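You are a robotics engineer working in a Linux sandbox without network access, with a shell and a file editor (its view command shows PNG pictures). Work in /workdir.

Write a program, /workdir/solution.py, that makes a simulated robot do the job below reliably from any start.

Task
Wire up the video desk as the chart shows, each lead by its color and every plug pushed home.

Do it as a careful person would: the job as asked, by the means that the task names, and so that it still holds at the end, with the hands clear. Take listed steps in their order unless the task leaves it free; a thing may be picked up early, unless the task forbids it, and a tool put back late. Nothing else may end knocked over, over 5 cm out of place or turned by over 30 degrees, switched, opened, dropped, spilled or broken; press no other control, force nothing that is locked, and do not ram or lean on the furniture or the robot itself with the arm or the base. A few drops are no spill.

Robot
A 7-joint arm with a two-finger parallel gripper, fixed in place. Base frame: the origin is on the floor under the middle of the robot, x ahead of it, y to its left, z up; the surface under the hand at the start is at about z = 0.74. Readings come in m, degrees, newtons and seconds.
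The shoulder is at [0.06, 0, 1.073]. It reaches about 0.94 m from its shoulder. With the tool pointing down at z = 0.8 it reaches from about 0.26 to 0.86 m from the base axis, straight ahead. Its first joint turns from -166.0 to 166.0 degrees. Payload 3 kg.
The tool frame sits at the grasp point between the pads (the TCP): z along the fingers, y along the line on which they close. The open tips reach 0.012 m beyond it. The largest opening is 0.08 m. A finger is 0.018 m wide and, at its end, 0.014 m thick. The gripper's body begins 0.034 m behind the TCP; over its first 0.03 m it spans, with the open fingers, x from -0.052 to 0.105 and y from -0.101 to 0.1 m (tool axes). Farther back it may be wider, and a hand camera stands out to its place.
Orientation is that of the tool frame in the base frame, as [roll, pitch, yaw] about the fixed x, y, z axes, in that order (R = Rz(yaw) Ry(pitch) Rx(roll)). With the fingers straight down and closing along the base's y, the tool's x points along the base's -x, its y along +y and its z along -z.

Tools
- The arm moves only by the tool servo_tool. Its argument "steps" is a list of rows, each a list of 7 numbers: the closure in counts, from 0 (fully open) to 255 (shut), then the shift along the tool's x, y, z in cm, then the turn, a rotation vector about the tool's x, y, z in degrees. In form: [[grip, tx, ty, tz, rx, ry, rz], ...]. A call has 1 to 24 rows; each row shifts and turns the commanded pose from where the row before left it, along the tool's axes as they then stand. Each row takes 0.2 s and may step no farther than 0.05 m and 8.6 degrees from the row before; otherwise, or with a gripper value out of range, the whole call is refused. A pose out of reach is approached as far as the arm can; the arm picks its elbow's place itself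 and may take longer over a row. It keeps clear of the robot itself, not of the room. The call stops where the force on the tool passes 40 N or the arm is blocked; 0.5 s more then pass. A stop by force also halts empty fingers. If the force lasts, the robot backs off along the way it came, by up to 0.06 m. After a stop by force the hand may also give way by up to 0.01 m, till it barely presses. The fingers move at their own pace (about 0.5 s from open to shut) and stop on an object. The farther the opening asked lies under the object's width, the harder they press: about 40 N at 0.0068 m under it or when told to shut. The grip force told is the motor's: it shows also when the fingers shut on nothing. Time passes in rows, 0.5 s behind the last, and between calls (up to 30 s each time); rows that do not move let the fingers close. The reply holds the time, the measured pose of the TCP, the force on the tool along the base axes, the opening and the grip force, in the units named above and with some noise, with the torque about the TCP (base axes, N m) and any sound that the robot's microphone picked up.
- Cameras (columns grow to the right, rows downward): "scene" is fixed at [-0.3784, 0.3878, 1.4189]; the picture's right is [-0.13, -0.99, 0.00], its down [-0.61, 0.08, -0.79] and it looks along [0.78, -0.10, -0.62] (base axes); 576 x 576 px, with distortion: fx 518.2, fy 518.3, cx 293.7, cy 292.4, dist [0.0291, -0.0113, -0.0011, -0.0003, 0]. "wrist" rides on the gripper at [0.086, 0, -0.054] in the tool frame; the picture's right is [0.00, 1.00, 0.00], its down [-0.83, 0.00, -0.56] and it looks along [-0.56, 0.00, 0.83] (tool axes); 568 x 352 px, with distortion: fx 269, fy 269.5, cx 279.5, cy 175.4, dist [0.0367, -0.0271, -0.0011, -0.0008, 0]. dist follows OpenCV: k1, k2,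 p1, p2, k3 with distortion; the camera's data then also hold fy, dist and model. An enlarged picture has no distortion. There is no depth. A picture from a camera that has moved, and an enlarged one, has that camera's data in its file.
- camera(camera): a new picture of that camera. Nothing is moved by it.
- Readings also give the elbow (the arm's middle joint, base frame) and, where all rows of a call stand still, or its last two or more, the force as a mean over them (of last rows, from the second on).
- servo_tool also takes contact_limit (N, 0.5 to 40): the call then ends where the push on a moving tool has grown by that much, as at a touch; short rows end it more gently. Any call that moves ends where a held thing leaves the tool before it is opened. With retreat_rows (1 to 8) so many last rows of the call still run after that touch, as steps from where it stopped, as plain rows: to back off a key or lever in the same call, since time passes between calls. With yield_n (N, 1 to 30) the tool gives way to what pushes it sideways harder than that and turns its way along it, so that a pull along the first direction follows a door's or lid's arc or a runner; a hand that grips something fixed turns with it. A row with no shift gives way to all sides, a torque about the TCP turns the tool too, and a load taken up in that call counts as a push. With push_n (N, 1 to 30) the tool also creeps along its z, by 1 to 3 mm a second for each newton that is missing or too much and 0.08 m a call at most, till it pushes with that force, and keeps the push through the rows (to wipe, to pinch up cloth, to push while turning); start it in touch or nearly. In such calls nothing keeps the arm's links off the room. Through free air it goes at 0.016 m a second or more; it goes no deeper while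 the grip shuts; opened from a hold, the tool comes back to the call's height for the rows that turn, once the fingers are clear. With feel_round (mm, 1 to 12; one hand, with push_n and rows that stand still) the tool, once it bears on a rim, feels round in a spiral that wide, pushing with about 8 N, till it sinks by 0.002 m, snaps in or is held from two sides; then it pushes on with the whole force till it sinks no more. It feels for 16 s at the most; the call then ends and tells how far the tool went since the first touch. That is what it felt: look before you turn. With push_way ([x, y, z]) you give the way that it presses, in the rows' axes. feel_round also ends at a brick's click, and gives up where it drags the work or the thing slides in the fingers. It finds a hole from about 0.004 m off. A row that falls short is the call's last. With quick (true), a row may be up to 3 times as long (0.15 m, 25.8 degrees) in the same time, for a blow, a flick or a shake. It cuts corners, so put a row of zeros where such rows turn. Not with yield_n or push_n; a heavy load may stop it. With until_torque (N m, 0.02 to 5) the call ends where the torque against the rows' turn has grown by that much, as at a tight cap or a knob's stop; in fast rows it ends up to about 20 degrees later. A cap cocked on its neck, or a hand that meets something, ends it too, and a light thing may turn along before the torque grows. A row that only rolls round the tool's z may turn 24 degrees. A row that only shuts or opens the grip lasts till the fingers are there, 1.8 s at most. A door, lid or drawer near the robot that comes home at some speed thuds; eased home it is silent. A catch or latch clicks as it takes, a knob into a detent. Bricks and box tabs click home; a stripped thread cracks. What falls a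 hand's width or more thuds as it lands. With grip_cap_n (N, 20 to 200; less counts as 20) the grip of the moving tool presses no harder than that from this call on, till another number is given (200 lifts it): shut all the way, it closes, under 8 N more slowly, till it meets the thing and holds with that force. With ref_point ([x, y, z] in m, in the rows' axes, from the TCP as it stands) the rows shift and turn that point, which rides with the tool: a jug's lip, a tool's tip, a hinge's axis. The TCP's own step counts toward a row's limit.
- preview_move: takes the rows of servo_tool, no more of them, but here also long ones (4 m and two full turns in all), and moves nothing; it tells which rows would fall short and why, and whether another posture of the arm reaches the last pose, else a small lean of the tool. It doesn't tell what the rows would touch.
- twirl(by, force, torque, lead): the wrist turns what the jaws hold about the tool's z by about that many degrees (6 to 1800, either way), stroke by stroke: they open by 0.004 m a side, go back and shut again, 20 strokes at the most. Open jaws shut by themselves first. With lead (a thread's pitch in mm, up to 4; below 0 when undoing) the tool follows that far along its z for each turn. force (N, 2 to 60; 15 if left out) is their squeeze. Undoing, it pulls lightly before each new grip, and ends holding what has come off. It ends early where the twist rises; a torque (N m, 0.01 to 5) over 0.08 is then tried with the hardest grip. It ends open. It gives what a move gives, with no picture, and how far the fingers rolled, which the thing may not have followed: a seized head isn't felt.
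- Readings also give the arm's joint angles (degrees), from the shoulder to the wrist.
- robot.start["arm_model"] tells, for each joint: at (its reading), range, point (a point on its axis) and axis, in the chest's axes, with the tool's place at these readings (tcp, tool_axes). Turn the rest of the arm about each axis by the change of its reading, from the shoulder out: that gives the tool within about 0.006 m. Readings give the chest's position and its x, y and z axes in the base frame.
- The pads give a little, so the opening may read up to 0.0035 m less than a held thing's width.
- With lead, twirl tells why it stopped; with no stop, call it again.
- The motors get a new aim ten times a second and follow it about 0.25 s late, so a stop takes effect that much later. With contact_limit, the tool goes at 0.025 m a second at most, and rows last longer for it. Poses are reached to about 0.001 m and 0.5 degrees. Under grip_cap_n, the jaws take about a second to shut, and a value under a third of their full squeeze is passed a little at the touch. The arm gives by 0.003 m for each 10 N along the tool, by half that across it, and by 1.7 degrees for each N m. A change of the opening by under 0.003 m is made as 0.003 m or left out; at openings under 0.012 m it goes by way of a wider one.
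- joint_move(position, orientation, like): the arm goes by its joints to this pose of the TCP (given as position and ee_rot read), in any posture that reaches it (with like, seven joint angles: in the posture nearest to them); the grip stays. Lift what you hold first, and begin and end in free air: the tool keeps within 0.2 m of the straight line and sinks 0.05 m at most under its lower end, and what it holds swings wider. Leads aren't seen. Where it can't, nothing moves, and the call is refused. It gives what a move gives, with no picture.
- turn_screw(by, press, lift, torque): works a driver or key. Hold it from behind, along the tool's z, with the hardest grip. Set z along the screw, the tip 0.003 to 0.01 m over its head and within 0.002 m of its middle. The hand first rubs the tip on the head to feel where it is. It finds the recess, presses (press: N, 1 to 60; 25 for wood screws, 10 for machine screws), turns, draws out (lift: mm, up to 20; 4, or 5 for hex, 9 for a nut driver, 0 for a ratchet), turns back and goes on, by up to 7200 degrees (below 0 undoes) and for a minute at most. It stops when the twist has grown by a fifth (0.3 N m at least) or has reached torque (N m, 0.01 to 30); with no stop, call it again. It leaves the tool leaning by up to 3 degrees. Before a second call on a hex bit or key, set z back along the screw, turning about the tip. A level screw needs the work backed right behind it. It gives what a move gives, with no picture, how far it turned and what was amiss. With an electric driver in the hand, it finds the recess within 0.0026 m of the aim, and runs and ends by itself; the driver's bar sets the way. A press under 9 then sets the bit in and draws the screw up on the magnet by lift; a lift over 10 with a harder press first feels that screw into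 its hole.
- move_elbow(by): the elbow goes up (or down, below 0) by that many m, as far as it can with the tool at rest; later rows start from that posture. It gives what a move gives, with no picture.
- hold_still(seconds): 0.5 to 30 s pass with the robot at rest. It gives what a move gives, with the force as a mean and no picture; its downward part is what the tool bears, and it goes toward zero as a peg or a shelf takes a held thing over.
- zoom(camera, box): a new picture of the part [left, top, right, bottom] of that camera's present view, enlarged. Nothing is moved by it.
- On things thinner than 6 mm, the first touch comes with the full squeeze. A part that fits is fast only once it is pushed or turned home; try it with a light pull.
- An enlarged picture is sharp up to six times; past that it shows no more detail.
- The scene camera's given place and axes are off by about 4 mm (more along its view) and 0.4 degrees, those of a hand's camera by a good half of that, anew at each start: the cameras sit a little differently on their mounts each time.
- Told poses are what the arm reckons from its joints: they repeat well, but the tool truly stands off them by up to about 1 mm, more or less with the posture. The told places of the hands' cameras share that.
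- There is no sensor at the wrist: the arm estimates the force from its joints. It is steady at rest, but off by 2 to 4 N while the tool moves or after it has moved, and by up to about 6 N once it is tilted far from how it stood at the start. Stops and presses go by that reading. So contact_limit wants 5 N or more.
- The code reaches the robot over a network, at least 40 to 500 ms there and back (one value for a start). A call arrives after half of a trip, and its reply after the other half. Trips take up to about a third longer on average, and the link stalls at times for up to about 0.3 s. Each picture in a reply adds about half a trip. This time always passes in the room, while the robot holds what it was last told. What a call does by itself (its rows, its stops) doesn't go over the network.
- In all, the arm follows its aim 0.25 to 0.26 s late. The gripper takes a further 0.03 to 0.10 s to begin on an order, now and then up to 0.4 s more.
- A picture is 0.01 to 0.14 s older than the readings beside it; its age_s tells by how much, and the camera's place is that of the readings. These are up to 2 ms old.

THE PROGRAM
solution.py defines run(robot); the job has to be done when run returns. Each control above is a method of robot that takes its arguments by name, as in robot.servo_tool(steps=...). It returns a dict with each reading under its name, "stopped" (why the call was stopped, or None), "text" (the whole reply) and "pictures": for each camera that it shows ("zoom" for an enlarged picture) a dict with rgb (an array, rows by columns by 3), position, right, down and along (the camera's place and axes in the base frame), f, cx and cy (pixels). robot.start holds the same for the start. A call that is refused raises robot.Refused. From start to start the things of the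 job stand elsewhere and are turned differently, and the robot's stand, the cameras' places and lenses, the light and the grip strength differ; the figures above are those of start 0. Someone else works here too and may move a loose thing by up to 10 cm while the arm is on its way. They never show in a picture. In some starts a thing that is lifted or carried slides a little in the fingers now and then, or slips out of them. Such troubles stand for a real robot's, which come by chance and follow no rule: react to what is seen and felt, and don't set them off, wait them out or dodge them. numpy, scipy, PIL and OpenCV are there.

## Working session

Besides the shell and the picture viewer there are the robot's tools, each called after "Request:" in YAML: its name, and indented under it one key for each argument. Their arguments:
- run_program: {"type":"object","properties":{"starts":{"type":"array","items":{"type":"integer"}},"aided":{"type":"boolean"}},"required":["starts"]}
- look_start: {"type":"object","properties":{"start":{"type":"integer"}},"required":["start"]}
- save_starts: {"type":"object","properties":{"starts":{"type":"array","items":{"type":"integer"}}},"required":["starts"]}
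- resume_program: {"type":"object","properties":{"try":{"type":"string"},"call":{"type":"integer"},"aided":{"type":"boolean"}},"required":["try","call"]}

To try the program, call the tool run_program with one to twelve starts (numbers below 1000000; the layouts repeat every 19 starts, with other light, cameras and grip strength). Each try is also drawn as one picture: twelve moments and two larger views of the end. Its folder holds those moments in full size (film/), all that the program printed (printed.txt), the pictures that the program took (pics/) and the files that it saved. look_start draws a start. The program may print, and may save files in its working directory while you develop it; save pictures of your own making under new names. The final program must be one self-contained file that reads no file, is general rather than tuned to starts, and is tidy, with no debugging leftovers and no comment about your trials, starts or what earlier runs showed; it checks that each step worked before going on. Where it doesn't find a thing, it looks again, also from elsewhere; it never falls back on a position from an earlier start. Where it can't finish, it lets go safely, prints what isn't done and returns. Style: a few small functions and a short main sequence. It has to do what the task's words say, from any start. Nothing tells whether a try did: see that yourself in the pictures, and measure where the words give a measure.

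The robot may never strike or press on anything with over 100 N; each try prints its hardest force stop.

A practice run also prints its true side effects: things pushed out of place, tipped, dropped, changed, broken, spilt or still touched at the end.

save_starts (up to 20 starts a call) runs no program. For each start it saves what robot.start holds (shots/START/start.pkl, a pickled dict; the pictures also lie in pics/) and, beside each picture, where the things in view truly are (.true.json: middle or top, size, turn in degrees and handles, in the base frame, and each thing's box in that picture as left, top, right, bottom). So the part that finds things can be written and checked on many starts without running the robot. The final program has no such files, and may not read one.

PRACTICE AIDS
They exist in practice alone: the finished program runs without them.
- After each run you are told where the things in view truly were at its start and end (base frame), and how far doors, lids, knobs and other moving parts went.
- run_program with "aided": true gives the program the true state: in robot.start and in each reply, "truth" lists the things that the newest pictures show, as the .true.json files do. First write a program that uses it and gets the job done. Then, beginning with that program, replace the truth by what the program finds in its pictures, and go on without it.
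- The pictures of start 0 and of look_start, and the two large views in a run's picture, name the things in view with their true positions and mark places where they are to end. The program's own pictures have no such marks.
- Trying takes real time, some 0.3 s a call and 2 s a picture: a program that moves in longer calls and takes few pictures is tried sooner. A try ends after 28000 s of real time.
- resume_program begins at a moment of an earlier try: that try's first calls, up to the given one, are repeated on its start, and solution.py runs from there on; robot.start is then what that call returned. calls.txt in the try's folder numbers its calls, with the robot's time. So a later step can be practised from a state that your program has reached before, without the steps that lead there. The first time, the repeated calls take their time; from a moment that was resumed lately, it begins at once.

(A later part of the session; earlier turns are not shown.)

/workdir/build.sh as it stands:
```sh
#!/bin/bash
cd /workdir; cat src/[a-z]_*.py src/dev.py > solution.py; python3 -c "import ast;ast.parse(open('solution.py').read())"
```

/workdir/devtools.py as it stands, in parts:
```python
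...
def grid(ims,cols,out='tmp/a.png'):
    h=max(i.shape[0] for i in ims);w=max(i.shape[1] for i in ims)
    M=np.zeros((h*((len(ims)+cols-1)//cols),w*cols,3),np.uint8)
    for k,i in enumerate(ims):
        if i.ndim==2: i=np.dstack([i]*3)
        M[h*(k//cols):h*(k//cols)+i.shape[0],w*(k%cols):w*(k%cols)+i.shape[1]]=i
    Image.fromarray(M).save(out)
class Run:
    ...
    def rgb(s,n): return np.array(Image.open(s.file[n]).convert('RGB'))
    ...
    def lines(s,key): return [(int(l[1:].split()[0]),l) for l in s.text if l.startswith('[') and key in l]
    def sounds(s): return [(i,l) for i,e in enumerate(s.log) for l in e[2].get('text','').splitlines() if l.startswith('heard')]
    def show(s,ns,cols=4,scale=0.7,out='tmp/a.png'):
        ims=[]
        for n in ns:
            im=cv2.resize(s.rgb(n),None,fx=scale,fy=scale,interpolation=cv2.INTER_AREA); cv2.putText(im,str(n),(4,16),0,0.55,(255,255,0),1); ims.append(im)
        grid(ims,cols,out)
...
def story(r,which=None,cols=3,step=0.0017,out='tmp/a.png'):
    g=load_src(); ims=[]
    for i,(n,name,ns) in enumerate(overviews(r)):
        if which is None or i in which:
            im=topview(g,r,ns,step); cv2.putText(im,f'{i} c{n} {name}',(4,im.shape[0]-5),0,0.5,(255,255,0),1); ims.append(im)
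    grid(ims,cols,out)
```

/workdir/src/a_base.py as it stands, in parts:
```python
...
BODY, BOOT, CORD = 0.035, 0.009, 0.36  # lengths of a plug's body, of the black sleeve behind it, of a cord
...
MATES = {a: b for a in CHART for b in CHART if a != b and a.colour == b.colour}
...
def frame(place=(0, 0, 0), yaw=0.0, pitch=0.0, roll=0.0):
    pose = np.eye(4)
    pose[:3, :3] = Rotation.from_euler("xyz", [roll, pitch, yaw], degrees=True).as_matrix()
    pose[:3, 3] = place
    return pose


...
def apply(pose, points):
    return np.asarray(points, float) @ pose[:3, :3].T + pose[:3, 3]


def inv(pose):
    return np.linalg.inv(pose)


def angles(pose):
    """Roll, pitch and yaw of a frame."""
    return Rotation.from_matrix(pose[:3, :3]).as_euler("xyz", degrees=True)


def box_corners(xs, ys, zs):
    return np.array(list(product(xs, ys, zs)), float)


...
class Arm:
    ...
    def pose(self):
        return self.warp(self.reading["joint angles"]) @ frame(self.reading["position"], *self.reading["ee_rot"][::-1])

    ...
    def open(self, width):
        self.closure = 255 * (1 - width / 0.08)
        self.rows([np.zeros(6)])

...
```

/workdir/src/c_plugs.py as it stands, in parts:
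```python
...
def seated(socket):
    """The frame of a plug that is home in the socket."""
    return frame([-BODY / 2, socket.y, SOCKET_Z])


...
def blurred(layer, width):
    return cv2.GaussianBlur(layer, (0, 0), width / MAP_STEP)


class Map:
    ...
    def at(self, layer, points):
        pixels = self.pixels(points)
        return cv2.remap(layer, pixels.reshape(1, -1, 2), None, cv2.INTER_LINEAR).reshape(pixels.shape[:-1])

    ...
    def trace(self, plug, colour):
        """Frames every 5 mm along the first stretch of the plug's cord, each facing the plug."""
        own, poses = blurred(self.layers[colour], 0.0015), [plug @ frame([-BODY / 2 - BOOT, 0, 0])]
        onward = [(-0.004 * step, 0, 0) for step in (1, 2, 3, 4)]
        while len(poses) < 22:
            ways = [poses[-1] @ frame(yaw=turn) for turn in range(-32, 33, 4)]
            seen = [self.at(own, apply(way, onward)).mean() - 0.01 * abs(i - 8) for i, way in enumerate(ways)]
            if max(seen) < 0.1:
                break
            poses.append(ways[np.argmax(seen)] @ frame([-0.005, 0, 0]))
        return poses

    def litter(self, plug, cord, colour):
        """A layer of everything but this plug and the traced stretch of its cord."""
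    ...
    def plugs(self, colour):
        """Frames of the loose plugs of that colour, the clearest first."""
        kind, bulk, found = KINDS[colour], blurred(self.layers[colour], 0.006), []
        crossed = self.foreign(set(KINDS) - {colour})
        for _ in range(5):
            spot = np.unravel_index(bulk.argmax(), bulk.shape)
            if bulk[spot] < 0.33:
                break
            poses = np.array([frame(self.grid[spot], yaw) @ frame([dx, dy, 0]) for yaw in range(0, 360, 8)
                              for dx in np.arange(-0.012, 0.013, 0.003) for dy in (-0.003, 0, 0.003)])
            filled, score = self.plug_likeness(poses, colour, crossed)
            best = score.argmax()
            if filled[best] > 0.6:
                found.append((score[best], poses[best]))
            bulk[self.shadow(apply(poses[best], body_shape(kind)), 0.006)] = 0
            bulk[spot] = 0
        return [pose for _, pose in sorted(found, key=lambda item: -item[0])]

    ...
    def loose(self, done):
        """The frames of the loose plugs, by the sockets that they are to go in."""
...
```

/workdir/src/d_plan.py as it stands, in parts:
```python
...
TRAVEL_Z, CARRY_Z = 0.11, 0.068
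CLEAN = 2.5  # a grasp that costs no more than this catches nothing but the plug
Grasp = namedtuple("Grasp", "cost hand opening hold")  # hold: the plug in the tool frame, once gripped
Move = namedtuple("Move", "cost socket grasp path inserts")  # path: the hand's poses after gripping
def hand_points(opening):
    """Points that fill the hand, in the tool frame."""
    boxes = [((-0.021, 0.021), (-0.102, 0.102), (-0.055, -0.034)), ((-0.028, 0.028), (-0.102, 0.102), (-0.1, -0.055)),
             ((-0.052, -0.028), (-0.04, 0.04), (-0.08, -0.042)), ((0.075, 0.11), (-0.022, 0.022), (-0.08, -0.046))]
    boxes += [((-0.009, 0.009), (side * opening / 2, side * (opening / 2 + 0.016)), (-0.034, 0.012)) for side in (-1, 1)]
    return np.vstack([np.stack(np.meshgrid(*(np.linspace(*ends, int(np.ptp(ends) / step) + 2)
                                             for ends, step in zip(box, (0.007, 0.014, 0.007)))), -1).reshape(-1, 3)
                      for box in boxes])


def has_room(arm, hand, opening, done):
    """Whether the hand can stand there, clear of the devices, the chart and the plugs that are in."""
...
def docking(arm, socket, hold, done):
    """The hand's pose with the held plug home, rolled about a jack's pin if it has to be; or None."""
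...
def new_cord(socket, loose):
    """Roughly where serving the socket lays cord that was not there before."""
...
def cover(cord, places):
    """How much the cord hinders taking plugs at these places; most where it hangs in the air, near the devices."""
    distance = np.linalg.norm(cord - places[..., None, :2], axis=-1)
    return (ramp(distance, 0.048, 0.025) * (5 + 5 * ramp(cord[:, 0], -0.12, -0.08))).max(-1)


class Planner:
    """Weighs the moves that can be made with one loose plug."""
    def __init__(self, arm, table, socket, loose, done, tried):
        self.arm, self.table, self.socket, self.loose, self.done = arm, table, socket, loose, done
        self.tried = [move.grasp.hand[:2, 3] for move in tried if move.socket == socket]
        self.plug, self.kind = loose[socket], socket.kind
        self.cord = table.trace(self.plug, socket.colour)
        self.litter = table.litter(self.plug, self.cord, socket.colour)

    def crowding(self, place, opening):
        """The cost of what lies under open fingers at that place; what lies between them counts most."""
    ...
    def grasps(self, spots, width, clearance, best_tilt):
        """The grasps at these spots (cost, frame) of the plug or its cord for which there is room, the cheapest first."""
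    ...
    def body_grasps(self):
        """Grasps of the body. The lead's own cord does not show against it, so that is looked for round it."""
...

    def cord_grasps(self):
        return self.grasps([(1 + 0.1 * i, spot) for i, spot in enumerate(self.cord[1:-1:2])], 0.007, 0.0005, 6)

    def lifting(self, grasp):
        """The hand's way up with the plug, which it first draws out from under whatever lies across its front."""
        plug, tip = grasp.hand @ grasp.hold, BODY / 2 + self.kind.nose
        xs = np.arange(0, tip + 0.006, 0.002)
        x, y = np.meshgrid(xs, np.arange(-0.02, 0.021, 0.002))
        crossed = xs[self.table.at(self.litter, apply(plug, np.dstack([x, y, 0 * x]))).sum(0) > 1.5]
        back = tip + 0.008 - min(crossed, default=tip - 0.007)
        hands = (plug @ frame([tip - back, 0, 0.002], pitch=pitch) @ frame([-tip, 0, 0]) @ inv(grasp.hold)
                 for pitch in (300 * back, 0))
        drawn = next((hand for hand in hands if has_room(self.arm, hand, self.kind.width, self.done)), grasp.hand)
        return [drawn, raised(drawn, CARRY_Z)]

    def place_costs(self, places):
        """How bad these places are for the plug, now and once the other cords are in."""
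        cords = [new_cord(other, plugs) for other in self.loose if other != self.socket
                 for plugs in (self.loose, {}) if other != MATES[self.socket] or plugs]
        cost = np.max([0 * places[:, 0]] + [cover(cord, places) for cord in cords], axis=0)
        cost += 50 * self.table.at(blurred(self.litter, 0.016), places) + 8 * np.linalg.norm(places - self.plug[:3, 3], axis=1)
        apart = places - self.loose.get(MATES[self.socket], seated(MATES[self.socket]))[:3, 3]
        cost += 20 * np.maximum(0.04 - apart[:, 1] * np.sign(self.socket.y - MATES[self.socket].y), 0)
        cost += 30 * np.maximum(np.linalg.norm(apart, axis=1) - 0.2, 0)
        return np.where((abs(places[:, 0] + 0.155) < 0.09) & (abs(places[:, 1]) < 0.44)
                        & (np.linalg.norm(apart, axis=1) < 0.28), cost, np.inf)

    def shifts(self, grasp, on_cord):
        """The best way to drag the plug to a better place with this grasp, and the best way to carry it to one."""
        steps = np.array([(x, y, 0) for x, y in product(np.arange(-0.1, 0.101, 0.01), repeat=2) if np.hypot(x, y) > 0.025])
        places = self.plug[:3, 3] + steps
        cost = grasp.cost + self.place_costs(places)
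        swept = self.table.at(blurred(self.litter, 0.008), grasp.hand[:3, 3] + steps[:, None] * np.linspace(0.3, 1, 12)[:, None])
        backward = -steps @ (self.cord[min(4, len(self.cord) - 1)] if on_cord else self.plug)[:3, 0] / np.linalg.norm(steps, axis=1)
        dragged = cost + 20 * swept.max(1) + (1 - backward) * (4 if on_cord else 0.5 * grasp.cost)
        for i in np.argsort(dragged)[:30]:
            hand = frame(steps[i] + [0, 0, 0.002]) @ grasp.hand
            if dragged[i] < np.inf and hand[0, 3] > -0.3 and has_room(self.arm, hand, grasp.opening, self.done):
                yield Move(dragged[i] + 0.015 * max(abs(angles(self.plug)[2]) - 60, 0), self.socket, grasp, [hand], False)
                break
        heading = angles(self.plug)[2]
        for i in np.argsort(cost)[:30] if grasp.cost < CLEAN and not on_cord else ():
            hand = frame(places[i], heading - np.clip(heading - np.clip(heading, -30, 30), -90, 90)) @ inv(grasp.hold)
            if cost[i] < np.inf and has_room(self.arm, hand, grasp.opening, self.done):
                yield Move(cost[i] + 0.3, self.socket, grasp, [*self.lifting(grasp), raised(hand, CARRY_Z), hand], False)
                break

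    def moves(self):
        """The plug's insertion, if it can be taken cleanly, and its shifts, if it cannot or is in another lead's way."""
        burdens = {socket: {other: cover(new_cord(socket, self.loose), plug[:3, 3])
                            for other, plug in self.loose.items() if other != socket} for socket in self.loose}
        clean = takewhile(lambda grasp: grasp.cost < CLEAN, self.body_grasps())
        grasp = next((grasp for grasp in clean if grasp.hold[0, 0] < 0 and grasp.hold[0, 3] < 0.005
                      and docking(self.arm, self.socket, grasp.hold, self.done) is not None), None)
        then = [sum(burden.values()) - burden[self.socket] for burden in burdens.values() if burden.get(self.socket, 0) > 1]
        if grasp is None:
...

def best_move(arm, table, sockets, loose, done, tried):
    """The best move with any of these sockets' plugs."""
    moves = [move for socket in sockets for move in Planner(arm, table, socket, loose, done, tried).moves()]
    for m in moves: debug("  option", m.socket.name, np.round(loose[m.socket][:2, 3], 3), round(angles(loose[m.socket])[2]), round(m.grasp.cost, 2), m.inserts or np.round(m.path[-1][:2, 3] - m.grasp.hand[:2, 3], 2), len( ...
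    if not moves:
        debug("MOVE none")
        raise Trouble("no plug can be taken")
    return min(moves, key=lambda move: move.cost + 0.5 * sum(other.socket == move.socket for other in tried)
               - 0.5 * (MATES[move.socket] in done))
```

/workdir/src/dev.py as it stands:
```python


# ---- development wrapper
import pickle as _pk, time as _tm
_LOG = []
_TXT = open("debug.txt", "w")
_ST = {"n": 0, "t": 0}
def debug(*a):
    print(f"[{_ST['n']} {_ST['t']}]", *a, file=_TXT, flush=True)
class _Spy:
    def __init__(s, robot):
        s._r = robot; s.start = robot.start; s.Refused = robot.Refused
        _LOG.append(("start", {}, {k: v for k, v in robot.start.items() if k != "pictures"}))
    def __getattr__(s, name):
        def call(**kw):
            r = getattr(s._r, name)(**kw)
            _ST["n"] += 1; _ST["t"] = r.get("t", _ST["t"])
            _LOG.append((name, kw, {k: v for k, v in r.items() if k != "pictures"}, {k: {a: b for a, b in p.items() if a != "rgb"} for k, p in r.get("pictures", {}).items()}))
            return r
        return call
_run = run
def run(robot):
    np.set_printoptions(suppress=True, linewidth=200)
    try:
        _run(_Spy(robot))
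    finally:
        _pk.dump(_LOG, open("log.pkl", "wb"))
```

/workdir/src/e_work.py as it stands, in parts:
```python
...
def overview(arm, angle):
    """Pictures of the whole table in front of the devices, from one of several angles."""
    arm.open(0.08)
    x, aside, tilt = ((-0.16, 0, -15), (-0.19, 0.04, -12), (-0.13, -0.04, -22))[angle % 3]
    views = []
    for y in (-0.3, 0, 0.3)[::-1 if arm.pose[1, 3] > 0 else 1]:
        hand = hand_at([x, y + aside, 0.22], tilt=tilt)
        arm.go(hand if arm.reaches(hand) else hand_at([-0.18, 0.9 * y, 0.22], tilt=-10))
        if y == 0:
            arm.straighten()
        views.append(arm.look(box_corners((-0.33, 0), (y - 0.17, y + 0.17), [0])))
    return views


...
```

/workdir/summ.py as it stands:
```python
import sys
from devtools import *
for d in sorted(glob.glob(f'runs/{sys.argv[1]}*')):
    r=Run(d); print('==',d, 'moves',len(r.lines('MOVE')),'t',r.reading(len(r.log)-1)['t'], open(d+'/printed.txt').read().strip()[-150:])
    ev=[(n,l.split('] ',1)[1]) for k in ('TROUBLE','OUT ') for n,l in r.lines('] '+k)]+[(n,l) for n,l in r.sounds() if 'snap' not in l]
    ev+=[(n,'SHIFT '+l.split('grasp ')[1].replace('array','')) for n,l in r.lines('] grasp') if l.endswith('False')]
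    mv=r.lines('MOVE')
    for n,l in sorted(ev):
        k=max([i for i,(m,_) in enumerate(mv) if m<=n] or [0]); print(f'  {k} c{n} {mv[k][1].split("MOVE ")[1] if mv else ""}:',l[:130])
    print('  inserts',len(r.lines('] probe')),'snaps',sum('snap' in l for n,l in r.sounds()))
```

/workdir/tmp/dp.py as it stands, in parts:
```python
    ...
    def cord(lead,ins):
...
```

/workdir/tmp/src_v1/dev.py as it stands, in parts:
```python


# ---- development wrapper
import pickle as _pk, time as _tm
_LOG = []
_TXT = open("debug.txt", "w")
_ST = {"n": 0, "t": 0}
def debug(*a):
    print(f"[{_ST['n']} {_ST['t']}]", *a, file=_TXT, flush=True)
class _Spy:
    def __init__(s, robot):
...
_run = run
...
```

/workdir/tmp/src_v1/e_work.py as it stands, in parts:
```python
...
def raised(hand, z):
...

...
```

View /workdir/tmp/a.png

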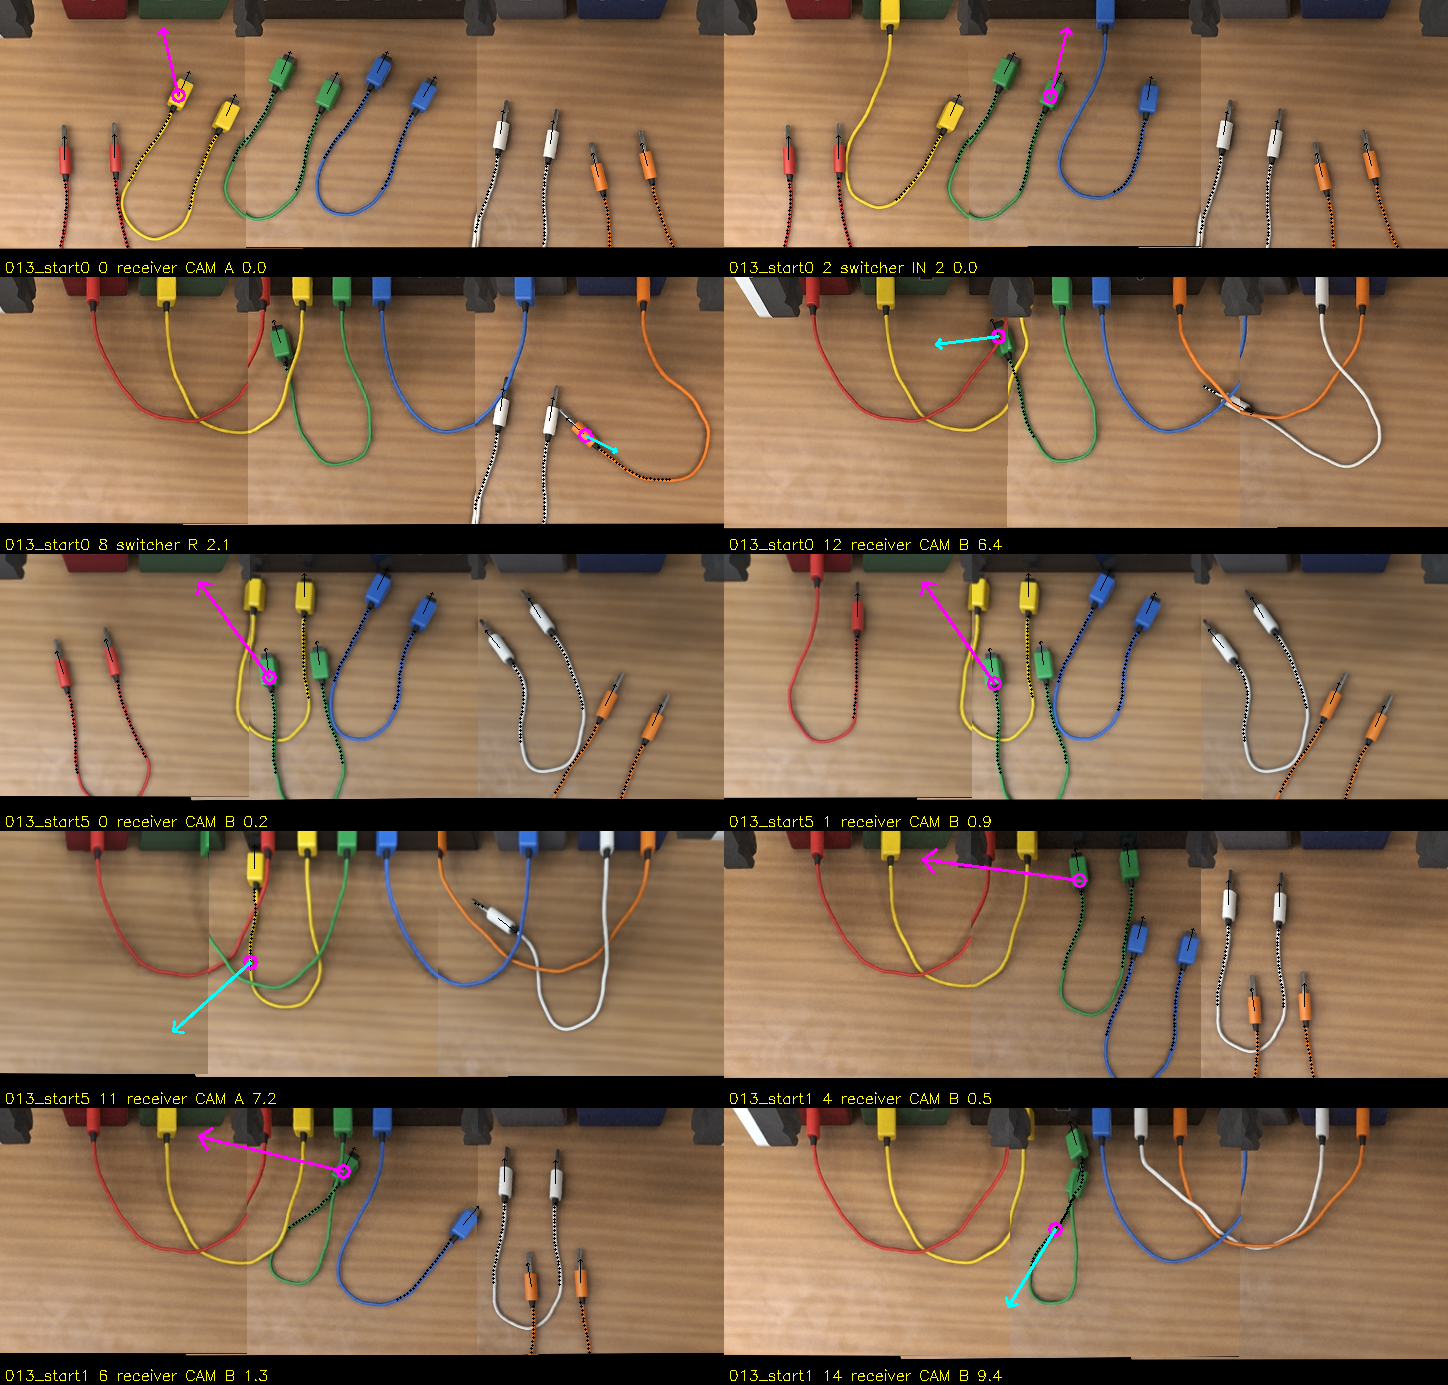

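```bash
cd /workdir; python3 - <<'EOF'
def sub(path, old, new):
    s=open(path).read(); assert s.count(old)==1, (path, old, s.count(old)); open(path,'w').write(s.replace(old,new))
def repl(path,start,end,new):
    s=open(path).read(); i=s.index(start); j=s.index(end,i); open(path,'w').write(s[:i]+new+s[j:])
c='src/c_plugs.py'; d='src/d_plan.py'; e='src/e_work.py'
sub(c,'while len(poses) < 22:','while len(poses) < 33:')
sub(c,'''            best = score.argmax()
            if filled[best] > 0.6:
                found.append((score[best], poses[best]))
''','''            opposed = poses[:, :3, 0] @ poses[score.argmax(), :3, 0] < 0
            likeness, best = max((score[i] + 0.02 * min(len(self.trace(poses[i], colour)), 16), i)
                                 for i in (score.argmax(), (score - 9 * ~opposed).argmax()))
            if filled[best] > 0.6:
                found.append((likeness, poses[best]))
''')
sub(d,'''((0.075, 0.11), (-0.022, 0.022), (-0.08, -0.046))]
    boxes += [((-0.009, 0.009), (side * opening / 2, side * (opening / 2 + 0.016)), (-0.034, 0.012)) for side in (-1, 1)]
''','''((0.075, 0.11), (-0.022, 0.022), (-0.08, -0.046)),
             ((-0.009, 0.009), (-opening / 2 - 0.016, opening / 2 + 0.016), (-0.034, 0.012))]
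''')
sub(d,'''"""Points that fill the hand, in the tool frame."""''','''"""Points that fill the hand and the gap between its fingers, in the tool frame."""''')
repl(d,'    def cord_grasps','    def lifting','')
repl(d,'    def place_costs','def best_move','''    def place_costs(self, places):
        """How bad these places are for the plug, now and once the other cords are in."""
        cords = [new_cord(other, plugs) for other in self.loose if other != self.socket
                 for plugs in (self.loose, {}) if other != MATES[self.socket] or plugs]
        cost = np.max([0 * places[:, 0]] + [cover(cord, places) for cord in cords], axis=0)
        cost += 50 * self.table.at(blurred(self.litter, 0.016), places) + 8 * np.linalg.norm(places - self.plug[:3, 3], axis=1)
        apart = places - self.mate[:3, 3]
        cost += 20 * np.maximum(0.04 - apart[:, 1] * np.sign(self.socket.y - MATES[self.socket].y), 0)
        cost += 30 * np.maximum(np.linalg.norm(apart, axis=1) - 0.2, 0)
        return np.where((abs(places[:, 0] + 0.155) < 0.09) & (abs(places[:, 1]) < 0.44), cost, np.inf)

    def cheapest(self, costs, grasp, slack, hand_for):
        """The least cost for whose index the hand has room and the cord is long enough, with the hand's pose."""
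        for i in takewhile(lambda i: costs[i] < np.inf, np.argsort(costs)[:40]):
            hand = hand_for(i)
            taut = np.linalg.norm(hand[:3, 3] - apply(self.mate, [-BODY / 2 - BOOT, 0, 0])) > slack
            if not taut and hand[0, 3] > -0.3 and has_room(self.arm, hand, grasp.opening, self.done):
                return [(costs[i], hand)]
        return []

    def drags(self, grasp, costs, slack):
        """The move that drags the plug by the best of STEPS, given what their results cost."""
        swept = grasp.hand[:3, 3] + STEPS[:, None] * np.linspace(0.3, 1, 12)[:, None]
        costs = grasp.cost + costs + 20 * self.table.at(self.nearby, swept).max(1)
        return [Move(cost, self.socket, grasp, [hand], False) for cost, hand in
                self.cheapest(costs, grasp, slack, lambda i: frame(STEPS[i] + [0, 0, 0.002]) @ grasp.hand)]

    def shifts(self):
        """Ways to bring the plug to a better place: carried or dragged by its body, or drawn along by its cord."""
        lengths, heading = np.linalg.norm(STEPS, axis=1), angles(self.plug)[2]
        for grasp in islice(self.body_grasps(), 1):
            places = self.plug[:3, 3] + STEPS
            costs = self.place_costs(places)
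            yield from self.drags(grasp, costs + 0.5 * grasp.cost * (1 + STEPS @ self.plug[:3, 0] / lengths)
                                  + 0.015 * max(abs(heading) - 60, 0), 0.27)
            turned = heading - np.clip(heading - np.clip(heading, -30, 30), -90, 90)
            for cost, hand in self.cheapest(costs, grasp, 0.27, lambda i: frame(places[i], turned) @ inv(grasp.hold)):
                if grasp.cost < CLEAN:
                    yield Move(grasp.cost + cost + 0.3, self.socket, grasp,
                               [*self.lifting(grasp), raised(hand, CARRY_Z), hand], False)
        track = np.array([(self.plug @ frame([-back, 0, 0]))[:3, 3] for back in np.arange(0, 0.025, 0.005)]
                         + [spot[:3, 3] for spot in self.cord])
        costs = self.place_costs(track) + 9 * (np.arange(len(track)) < 5)
        for i, spot in list(enumerate(self.cord))[1:-1:3]:
            pull = spot[:3, 3] - self.plug[:3, 3]
            drawn = np.clip(STEPS @ pull / np.linalg.norm(pull) / 0.005, 0, len(track) - 1).astype(int)
            for grasp in islice(self.grasps([(1 + 0.03 * i, spot)], 0.007, 0.0005, 6), 1):
                yield from self.drags(grasp, costs[drawn] + 30 * (lengths - 0.005 * drawn), CORD - 0.03 - 0.005 * i)

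    def moves(self, burdens):
        """The plug's insertion, if it can be taken cleanly, and its best shift, if not or if it is in a cord's way."""
        clean = takewhile(lambda grasp: grasp.cost < CLEAN, self.body_grasps())
        grasp = next((grasp for grasp in clean if grasp.hold[0, 0] < 0 and grasp.hold[0, 3] < 0.005
                      and docking(self.arm, self.socket, grasp.hold, self.done) is not None), None)
        then = [sum(burden.values()) - burden[self.socket] for burden in burdens.values() if burden.get(self.socket, 0) > 1]
        if grasp is None:
            then.append(1)
        else:
            yield Move(grasp.cost + sum(burdens[self.socket].values()), self.socket, grasp, self.lifting(grasp), True)
        for move in sorted(self.shifts(), key=lambda move: move.cost)[:1] if then else ():
            yield move._replace(cost=1.8 + 0.6 * move.cost + min(then))


''')
sub(d,'''    moves = [move for socket in sockets for move in Planner(arm, table, socket, loose, done, tried).moves()]
''','''    cords = {socket: new_cord(socket, loose) for socket in loose}
    burdens = {socket: {other: cover(cords[socket], plug[:3, 3]) for other, plug in loose.items() if other != socket}
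               for socket in loose}
    moves = [move for socket in sockets for move in Planner(arm, table, socket, loose, done, tried).moves(burdens)]
''')
sub(d,'''        self.plug, self.kind = loose[socket], socket.kind
''','''        self.plug, self.kind, self.mate = loose[socket], socket.kind, loose.get(MATES[socket], seated(MATES[socket]))
''')
sub(d,'''        self.litter = table.litter(self.plug, self.cord, socket.colour)
''','''        self.litter = table.litter(self.plug, self.cord, socket.colour)
        self.nearby = blurred(self.litter, 0.008)
''')
sub(d,'''Grasp = namedtuple''','''STEPS = np.array([(x, y, 0) for x, y in product(np.arange(-0.1, 0.101, 0.01), repeat=2) if np.hypot(x, y) > 0.025])
Grasp = namedtuple''')
sub(e,'''((-0.16, 0, -15), (-0.19, 0.04, -12), (-0.13, -0.04, -22))''','''((-0.17, 0, -15), (-0.21, 0.05, -8), (-0.13, -0.05, -22))''')
sub(e,'''[x, y + aside, 0.22], tilt=tilt)''','''[x, y + aside, 0.30], tilt=tilt)''')
sub(e,'''[-0.18, 0.9 * y, 0.22], tilt=-10''','''[-0.21, 0.8 * y, 0.30], tilt=-8''')
sub(e,'''box_corners((-0.33, 0), (y - 0.17, y + 0.17), [0])''','''box_corners((-0.31, -0.005), (y - 0.17, y + 0.17), [0])''')
EOF
python3 plan_off.py 013_start0 8 9 12 14 013_start5 0 11 013_start1 6 7 14 19
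```

```text
runs/013_start0 8 4 8 switcher R 2.1 1.5 2.0
runs/013_start0 9 4 8 switcher R 2.1 1.7 2.1
runs/013_start0 12 2 10 receiver CAM B 4.6 0.9 1.5
runs/013_start0 14 2 10 switcher L 4.3 1.4 1.7
runs/013_start5 0 11 0 receiver CAM B 0.2 2.0 2.3
runs/013_start5 11 2 10 switcher L 2.0 1.4 1.1
runs/013_start1 6 6 6 switcher L 1.2 1.5 2.3
runs/013_start1 7 6 6 sound deck R 1.2 1.6 2.2
runs/013_start1 14 2 10 receiver CAM B 8.4 1.1 1.2
runs/013_start1 19 2 10 receiver CAM B 0.2 1.1 0.4
```

View /workdir/tmp/a.png

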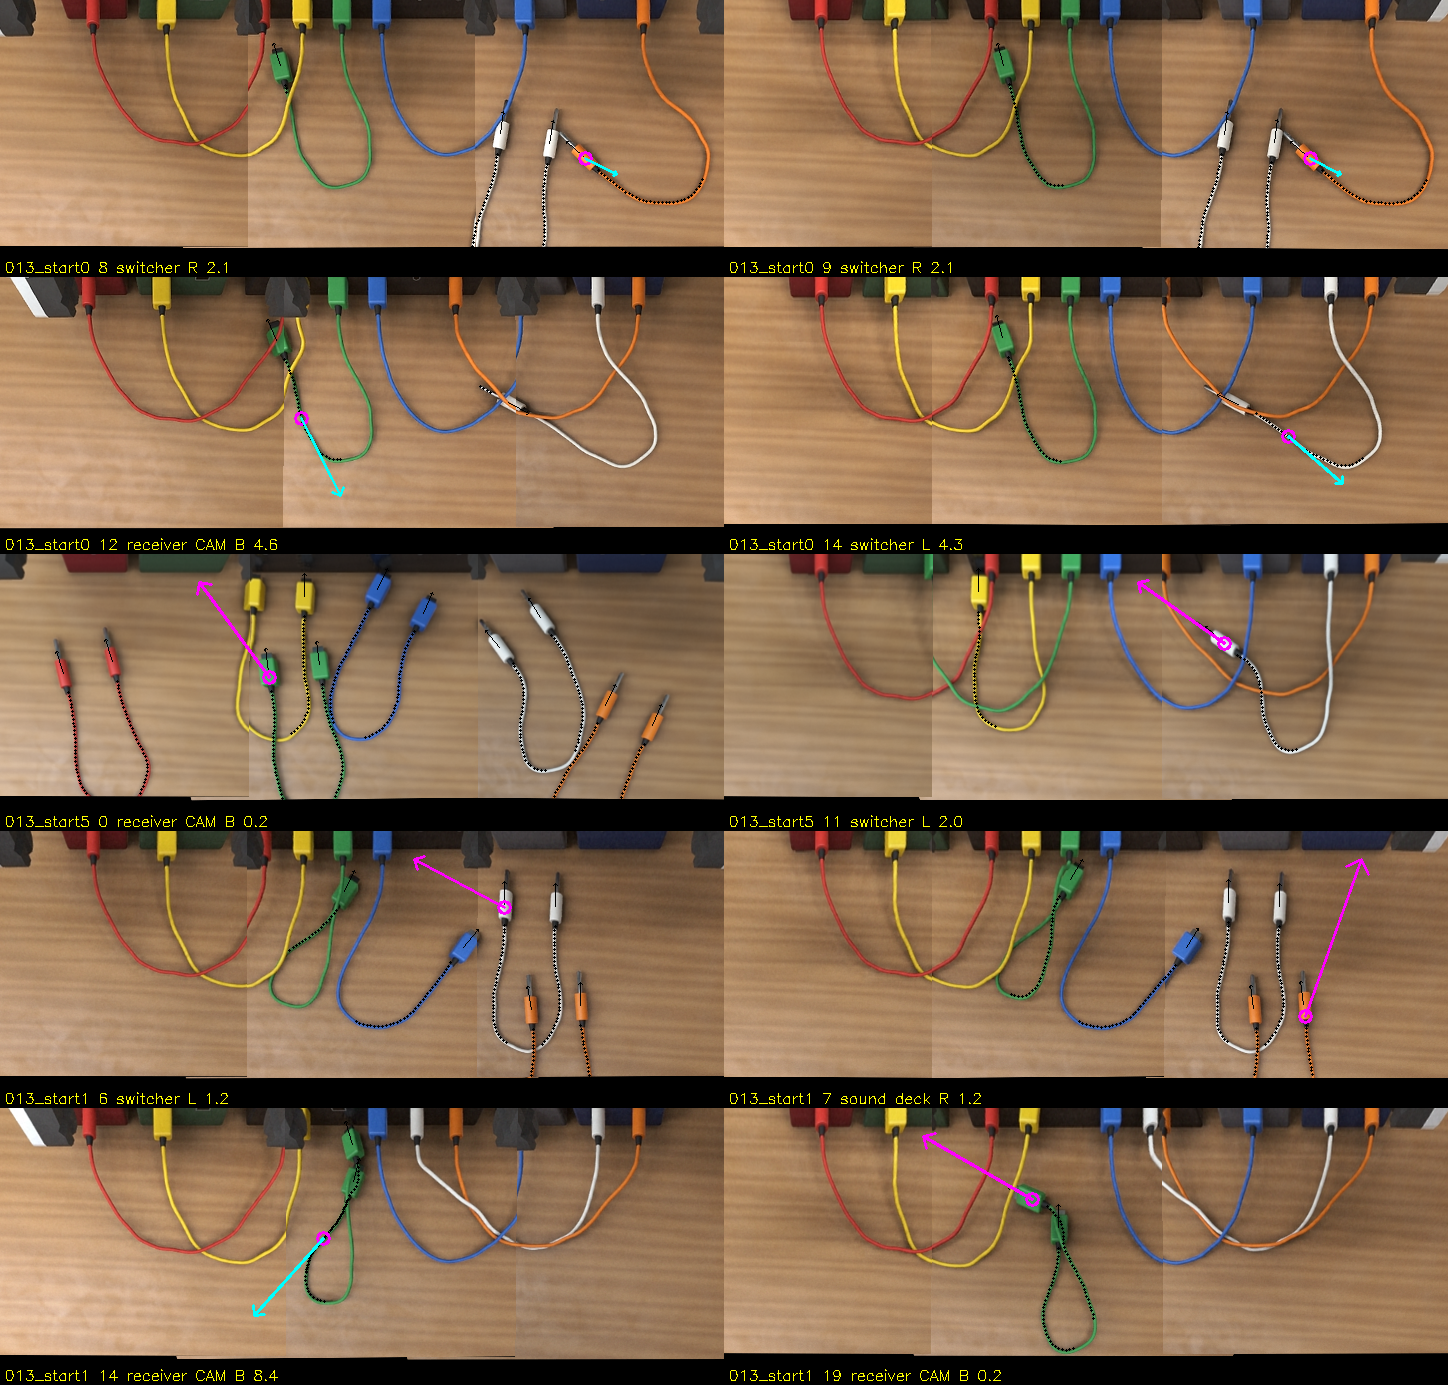

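```bash
cd /workdir; ./build.sh
```

```text
(no output)
```

Request:
run_program:
  starts: [0,5,1,3]

```text
start 0: the program ran to its end; ended at 833 s after 486 calls; force stops 0; side effects: none; picture: runs/014_start0/film.png
truly, at the start (base frame, m): red lead middle [0.047, 0.44, 0.743]; red jack plug middle [0.106, 0.553, 0.747], turned -43.0 degrees; red jack plug middle [0.154, 0.509, 0.747], turned -43.0 degrees; yellow lead middle [0.169, 0.433, 0.743]; yellow video plug middle [0.266, 0.501, 0.747], turned -71.0 degrees; yellow video plug middle [0.287, 0.439, 0.747], turned -71.0 degrees; green lead middle [0.284, 0.355, 0.743]; green video plug middle [0.378, 0.426, 0.747], turned -69.0 degrees; green video plug middle [0.401, 0.364, 0.747], turned -69.0 degrees; blue lead middle [0.368, 0.274, 0.743]; blue video plug middle [0.467, 0.338, 0.747], turned -73.0 degrees; blue video plug middle [0.486, 0.275, 0.747], turned -73.0 degrees; white lead middle [0.449, 0.076, 0.743]; white jack plug middle [0.531, 0.174, 0.747], turned -55.0 degrees; white jack plug middle [0.569, 0.12, 0.747], turned -55.0 degrees; orange lead middle [0.544, -0.074, 0.742]
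truly, at the end (base frame, m): red lead middle [0.26, 0.486, 0.758]; red jack plug middle [0.257, 0.645, 0.776], turned -45.0 degrees; red jack plug middle [0.419, 0.483, 0.776], turned -45.0 degrees; yellow lead middle [0.301, 0.438, 0.757]; yellow video plug middle [0.31, 0.577, 0.776], turned -45.0 degrees; yellow video plug middle [0.444, 0.443, 0.776], turned -46.0 degrees; green lead middle [0.339, 0.4, 0.756]; green video plug middle [0.344, 0.543, 0.776], turned -45.0 degrees; green video plug middle [0.477, 0.41, 0.775], turned -45.0 degrees; blue lead middle [0.503, 0.236, 0.756]; blue video plug middle [0.51, 0.378, 0.776], turned -45.0 degrees; blue video plug middle [0.648, 0.238, 0.776], turned -46.0 degrees; white lead middle [0.558, 0.191, 0.758]; white jack plug middle [0.549, 0.352, 0.776], turned -45.0 degrees; white jack plug middle [0.72, 0.182, 0.776], turned -45.0 degrees; orange lead middle [0.593, 0.157, 0.759]
All plugs are home.

start 5: the program ran to its end; ended at 841 s after 479 calls; force stops 1, the hardest at 41 N; side effects: none; picture: runs/014_start5/film.png
truly, at the start (base frame, m): red lead middle [0.244, 0.471, 0.743]; red jack plug middle [0.281, 0.593, 0.747], turned -32.0 degrees; red jack plug middle [0.337, 0.559, 0.747], turned -32.0 degrees; yellow lead middle [0.461, 0.383, 0.743]; yellow video plug middle [0.525, 0.482, 0.747], turned -49.0 degrees; yellow video plug middle [0.568, 0.432, 0.747], turned -49.0 degrees; green lead middle [0.424, 0.286, 0.744]; green video plug middle [0.467, 0.396, 0.748], turned -37.0 degrees; green video plug middle [0.519, 0.356, 0.747], turned -38.0 degrees; blue lead middle [0.547, 0.296, 0.743]; blue video plug middle [0.641, 0.372, 0.747], turned -73.0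 degrees; blue video plug middle [0.661, 0.309, 0.747], turned -73.0 degrees; white lead middle [0.687, 0.101, 0.743]; white jack plug middle [0.704, 0.215, 0.747], turned -9.0 degrees; white jack plug middle [0.769, 0.205, 0.747], turned -9.0 degrees; orange lead middle [0.65, -0.012, 0.743]
truly, at the end (base frame, m): red lead middle [0.402, 0.485, 0.759]; red jack plug middle [0.398, 0.646, 0.776], turned -45.0 degrees; red jack plug middle [0.561, 0.483, 0.776], turned -45.0 degrees; yellow lead middle [0.444, 0.437, 0.756]; yellow video plug middle [0.451, 0.577, 0.776], turned -45.0 degrees; yellow video plug middle [0.586, 0.443, 0.776], turned -46.0 degrees; green lead middle [0.478, 0.401, 0.758]; green video plug middle [0.485, 0.543, 0.776], turned -44.0 degrees; green video plug middle [0.618, 0.41, 0.776], turned -46.0 degrees; blue lead middle [0.649, 0.231, 0.76]; blue video plug middle [0.651, 0.378, 0.776], turned -45.0 degrees; blue video plug middle [0.79, 0.239, 0.776], turned -46.0 degrees; white lead middle [0.709, 0.189, 0.754]; white jack plug middle [0.691, 0.353, 0.776], turned -45.0 degrees; white jack plug middle [0.862, 0.182, 0.776], turned -45.0 degrees; orange lead middle [0.727, 0.167, 0.757]
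All plugs are home.

start 1: the program ran to its end; ended at 778 s after 429 calls; force stops 0; side effects: none; picture: runs/014_start1/film.png
truly, at the start (base frame, m): red lead middle [0.446, 0.312, 0.743]; red jack plug middle [0.568, 0.276, 0.747], turned -122.0 degrees; red jack plug middle [0.534, 0.219, 0.747], turned -121.0 degrees; yellow lead middle [0.494, 0.125, 0.743]; yellow video plug middle [0.61, 0.15, 0.747], turned -94.0 degrees; yellow video plug middle [0.605, 0.084, 0.747], turned -94.0 degrees; green lead middle [0.552, -0.134, 0.743]; green video plug middle [0.66, -0.11, 0.747], turned -82.0 degrees; green video plug middle [0.668, -0.176, 0.747], turned -83.0 degrees; blue lead middle [0.455, -0.193, 0.743]; blue video plug middle [0.573, -0.186, 0.747], turned -102.0 degrees; blue video plug middle [0.558, -0.25, 0.747], turned -102.0 degrees; white lead middle [0.502, -0.332, 0.743]; white jack plug middle [0.628, -0.306, 0.747], turned -93.0 degrees; white jack plug middle [0.624, -0.372, 0.747], turned -93.0 degrees; orange lead middle [0.371, -0.381, 0.742]
truly, at the end (base frame, m): red lead middle [0.578, 0.109, 0.758]; red jack plug middle [0.688, -0.005, 0.776], turned -90.0 degrees; yellow lead middle [0.572, 0.046, 0.756]; yellow video plug middle [0.677, -0.051, 0.776], turned -90.0 degrees; green lead middle [0.573, 0.009, 0.759]; green video plug middle [0.677, 0.091, 0.776], turned -89.0 degrees; green video plug middle [0.677, -0.097, 0.776], turned -90.0 degrees; blue lead middle [0.573, -0.24, 0.755]; blue video plug middle [0.677, -0.143, 0.776], turned -90.0 degrees; blue video plug middle [0.677, -0.34, 0.775], turned -90.0 degrees; white lead middle [0.581, -0.309, 0.757]; white jack plug middle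 [0.688, -0.189, 0.776], turned -89.0 degrees; white jack plug middle [0.688, -0.431, 0.776], turned -90.0 degrees; orange lead middle [0.58, -0.36, 0.759]; orange jack plug middle [0.687, -0.235, 0.776], turned -90.0 degrees; orange jack plug middle [0.687, -0.479, 0.776], turned -90.0 degrees
All plugs are home.

start 3: the program ran to its end; ended at 1114 s after 610 calls; force stops 0; side effects: none; picture: runs/014_start3/film.png
truly, at the start (base frame, m): red lead middle [0.074, 0.476, 0.743]; red jack plug middle [0.116, 0.597, 0.747], turned -34.0 degrees; red jack plug middle [0.171, 0.561, 0.747], turned -35.0 degrees; yellow lead middle [0.188, 0.463, 0.743]; yellow video plug middle [0.291, 0.522, 0.747], turned -77.0 degrees; yellow video plug middle [0.306, 0.457, 0.747], turned -77.0 degrees; green lead middle [0.371, 0.339, 0.743]; green video plug middle [0.437, 0.437, 0.747], turned -50.0 degrees; green video plug middle [0.48, 0.387, 0.747], turned -50.0 degrees; blue lead middle [0.463, 0.184, 0.743]; blue video plug middle [0.479, 0.301, 0.747], turned -24.0 degrees; blue video plug middle [0.54, 0.274, 0.747], turned -24.0 degrees; white lead middle [0.542, 0.075, 0.746]; white jack plug middle [0.564, 0.197, 0.747], turned -20.0 degrees; white jack plug middle [0.626, 0.174, 0.747], turned -20.0 degrees; orange lead middle [0.452, -0.016, 0.741]
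truly, at the end (base frame, m): red lead middle [0.26, 0.486, 0.759]; red jack plug middle [0.256, 0.645, 0.776], turned -45.0 degrees; red jack plug middle [0.419, 0.483, 0.776], turned -45.0 degrees; yellow lead middle [0.299, 0.439, 0.758]; yellow video plug middle [0.31, 0.577, 0.776], turned -45.0 degrees; yellow video plug middle [0.443, 0.442, 0.777], turned -46.0 degrees; green lead middle [0.338, 0.4, 0.756]; green video plug middle [0.344, 0.543, 0.776], turned -44.0 degrees; green video plug middle [0.477, 0.41, 0.776], turned -45.0 degrees; blue lead middle [0.505, 0.235, 0.757]; blue video plug middle [0.51, 0.378, 0.776], turned -44.0 degrees; blue video plug middle [0.649, 0.238, 0.776], turned -45.0 degrees; white lead middle [0.556, 0.195, 0.756]; white jack plug middle [0.549, 0.353, 0.776], turned -45.0 degrees; white jack plug middle [0.72, 0.182, 0.776], turned -45.0 degrees; orange lead middle [0.591, 0.161, 0.758]
All plugs are home.
```

```bash
cd /workdir; python3 summ.py 014
```

```text
== runs/014_start0 moves 17 t 833.1 All plugs are home.
  4 c142 switcher R: SHIFT 0.0 [-0.004 -0.     0.008] [180.  14. 180.] 0.027 [-0.03 -0.04] 1 False
  5 c162 monitor IN: SHIFT 0.0 [-0.004  0.     0.008] [-180.   14. -180.] 0.033 [ 0.04 -0.09] 1 False
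  10 c289 receiver CAM B: SHIFT 0.0 [-0.004  0.     0.008] [-180.   14. -180.] 0.033 [-0.   0.1] 1 False
  14 c412 receiver CAM B: TROUBLE the arm was stopped: stopped in row 3: the held thing left the tool; the commanded pose is
  inserts 13 snaps 12
== runs/014_start1 moves 14 t 777.3 All plugs are home.
  9 c285 monitor IN: SHIFT 0.25 [ 0.001 -0.     0.008] [-180.   14. -180.] 0.033 [ 0.05 -0.05] 1 False
  inserts 13 snaps 12
== runs/014_start3 moves 24 t 1113.1 All plugs are home.
  3 c119 switcher IN 1: SHIFT 0.0 [-0.004 -0.     0.008] [180.  14. 180.] 0.033 [-0.1   0.01] 1 False
  4 c138 monitor IN: SHIFT 0.0 [-0.004  0.     0.008] [-180.   14. -180.] 0.033 [-0.1   0.05] 1 False
  5 c158 monitor IN: SHIFT 0.0 [-0.004 -0.     0.008] [-180.   14. -180.] 0.033 [-0.03  0.02] 1 False
  6 c179 switcher IN 1: SHIFT 0.0 [-0.004  0.     0.008] [-180.   14. -180.] 0.033 [-0.02  0.05] 1 False
  10 c284 monitor IN: SHIFT 0.0 [-0.004 -0.     0.008] [-180.   14. -180.] 0.033 [-0.02  0.02] 1 False
  15 c411 sound deck R: SHIFT 1.22 [-0.047  0.     0.006] [180.   6. 176.] 0.019 [-0.02 -0.02] 1 False
  16 c430 sound deck R: SHIFT 14.06 [0.006 0.    0.008] [180.  14. 180.] 0.027 [-0.02 -0.03] 1 False
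  16 c435 sound deck R: TROUBLE the fingers met something
  17 c447 switcher R: SHIFT 9.46 [-0.015 -0.     0.008] [180.  14. 180.] 0.027 [-0.    0.04] 1 False
  17 c451 switcher R: TROUBLE the fingers met something
  18 c463 sound deck R: SHIFT 13.48 [-0.015 -0.     0.008] [180.  14. 180.] 0.022 [-0.02 -0.03] 1 False
  18 c468 sound deck R: TROUBLE the fingers met something
  19 c480 sound deck R: SHIFT 7.75 [0.006 0.    0.008] [-180.   14. -180.] 0.022 [-0.02 -0.03] 1 False
  19 c484 sound deck R: TROUBLE the fingers met something
  20 c496 switcher R: SHIFT 4.95 [-0.015  0.     0.008] [180.  14. 180.] 0.022 [-0.    0.03] 1 False
  inserts 12 snaps 12
== runs/014_start5 moves 15 t 840.7 All plugs are home.
  7 c222 monitor IN: SHIFT 0.0 [-0.004  0.     0.008] [-180.   14. -180.] 0.033 [-0.1   0.02] 1 False
  13 c393 inspect: OUT receiver CAM A 0.002
  inserts 12 snaps 12
```

```bash
cd /workdir; python3 -c "
from devtools import *
r=Run('014_start3'); story(r,[0,3,4,5,6,7,10,13,14,15,16,17,20,21,22],cols=3)
r=Run('014_start5'); n=r.lines('] OUT')[0][0]; h=Run('014_start3'); 
ims=[r.rgb(n)]+[h.rgb(k) for k,l in h.lines('] hover') if 400<k<530]
grid(ims,3,'tmp/b.png')
"; grep -h " seat" runs/014*/debug.txt | awk '{print $(NF-2)}' | sort -n | uniq -c; grep -h " seat" runs/014_start5/debug.txt | tail -16; sed -n '/^\[39[0-9] /,/^\[44[0-9] /p' runs/014_start0/debug.txt | grep -v option
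```

```text
      6 -1.5
     37 -1.0
     11 -0.5
      5 0.0
      2 0.5
      1 2.0
[424 782.3]   seat switcher R 0.0 0.82 0.95
[427 785.5]   seat monitor IN -1.0 0.92 1.0
[430 788.3]   seat sound deck L -1.5 0.85 1.0
[433 792.9]   seat sound deck R 0.0 0.99 0.99
[446 809.0]   seat mic preamp OUT -1.0 0.91 1.0
[449 812.0]   seat receiver CAM A -1.0 0.82 1.0
[452 814.6]   seat receiver CAM B -1.0 0.89 1.0
[455 817.6]   seat switcher MIC -1.0 0.86 0.99
[458 820.3]   seat switcher IN 1 -1.0 0.79 0.89
[461 822.9]   seat switcher IN 2 -1.0 0.8 1.0
[464 825.6]   seat switcher OUT -1.0 0.81 1.0
[467 828.2]   seat switcher L -1.0 0.81 1.0
[470 830.9]   seat switcher R 0.0 0.84 0.95
[473 834.1]   seat monitor IN -1.0 0.92 1.0
[476 836.9]   seat sound deck L -1.5 0.85 1.0
[479 840.7]   seat sound deck R 0.5 0.96 0.98
[390 708.8] press [-0.0191  0.3453  0.0428] [-28.3  -5.9   6.7] 1 True
[400 721.6] MOVE receiver CAM B
[402 727.0] hover [-0.0622  0.1958  0.0075] [ 0.   0.  39.4]
[402 727.0] grasp 0.33 [-0.004  0.     0.008] [180.  14. 170.] 0.038 [-0.012 -0.007] 2 True
[409 738.8] closed 0.0202 [-0.8, -0.5, 0.6] [ 0.0006 -0.0003  0.0006]
[412 743.9] TROUBLE the arm was stopped: stopped in row 3: the held thing left the tool; the commanded pose is
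[422 756.7] MOVE receiver CAM B
[425 762.9] hover [-0.0677  0.1911  0.0075] [ 0.   0.  35.6]
[425 762.9] grasp 1.1 [-0.015  0.     0.008] [-180.   14. -180.] 0.033 [-0.01  -0.007] 2 True
[430 772.7] closed 0.0202 [-0.9, -1.2, 1.1] [ 0.0003  0.0005 -0.0005]
[435 780.3]   share 0.96 1
[435 780.3] hold [2.9 0.5 0.1] [-0.1  1.5  0. ] 0.0202
[438 787.9] probe [-0.0019 -0.0002 -0.0008] False 0
[439 789.1] press [-0.0358  0.211   0.0424] [-18.   -0.1   1.4] 0 True
[440 790.4] press [-0.0317  0.2113  0.0424] [-20.4  -1.1   2.3] 1 True
```

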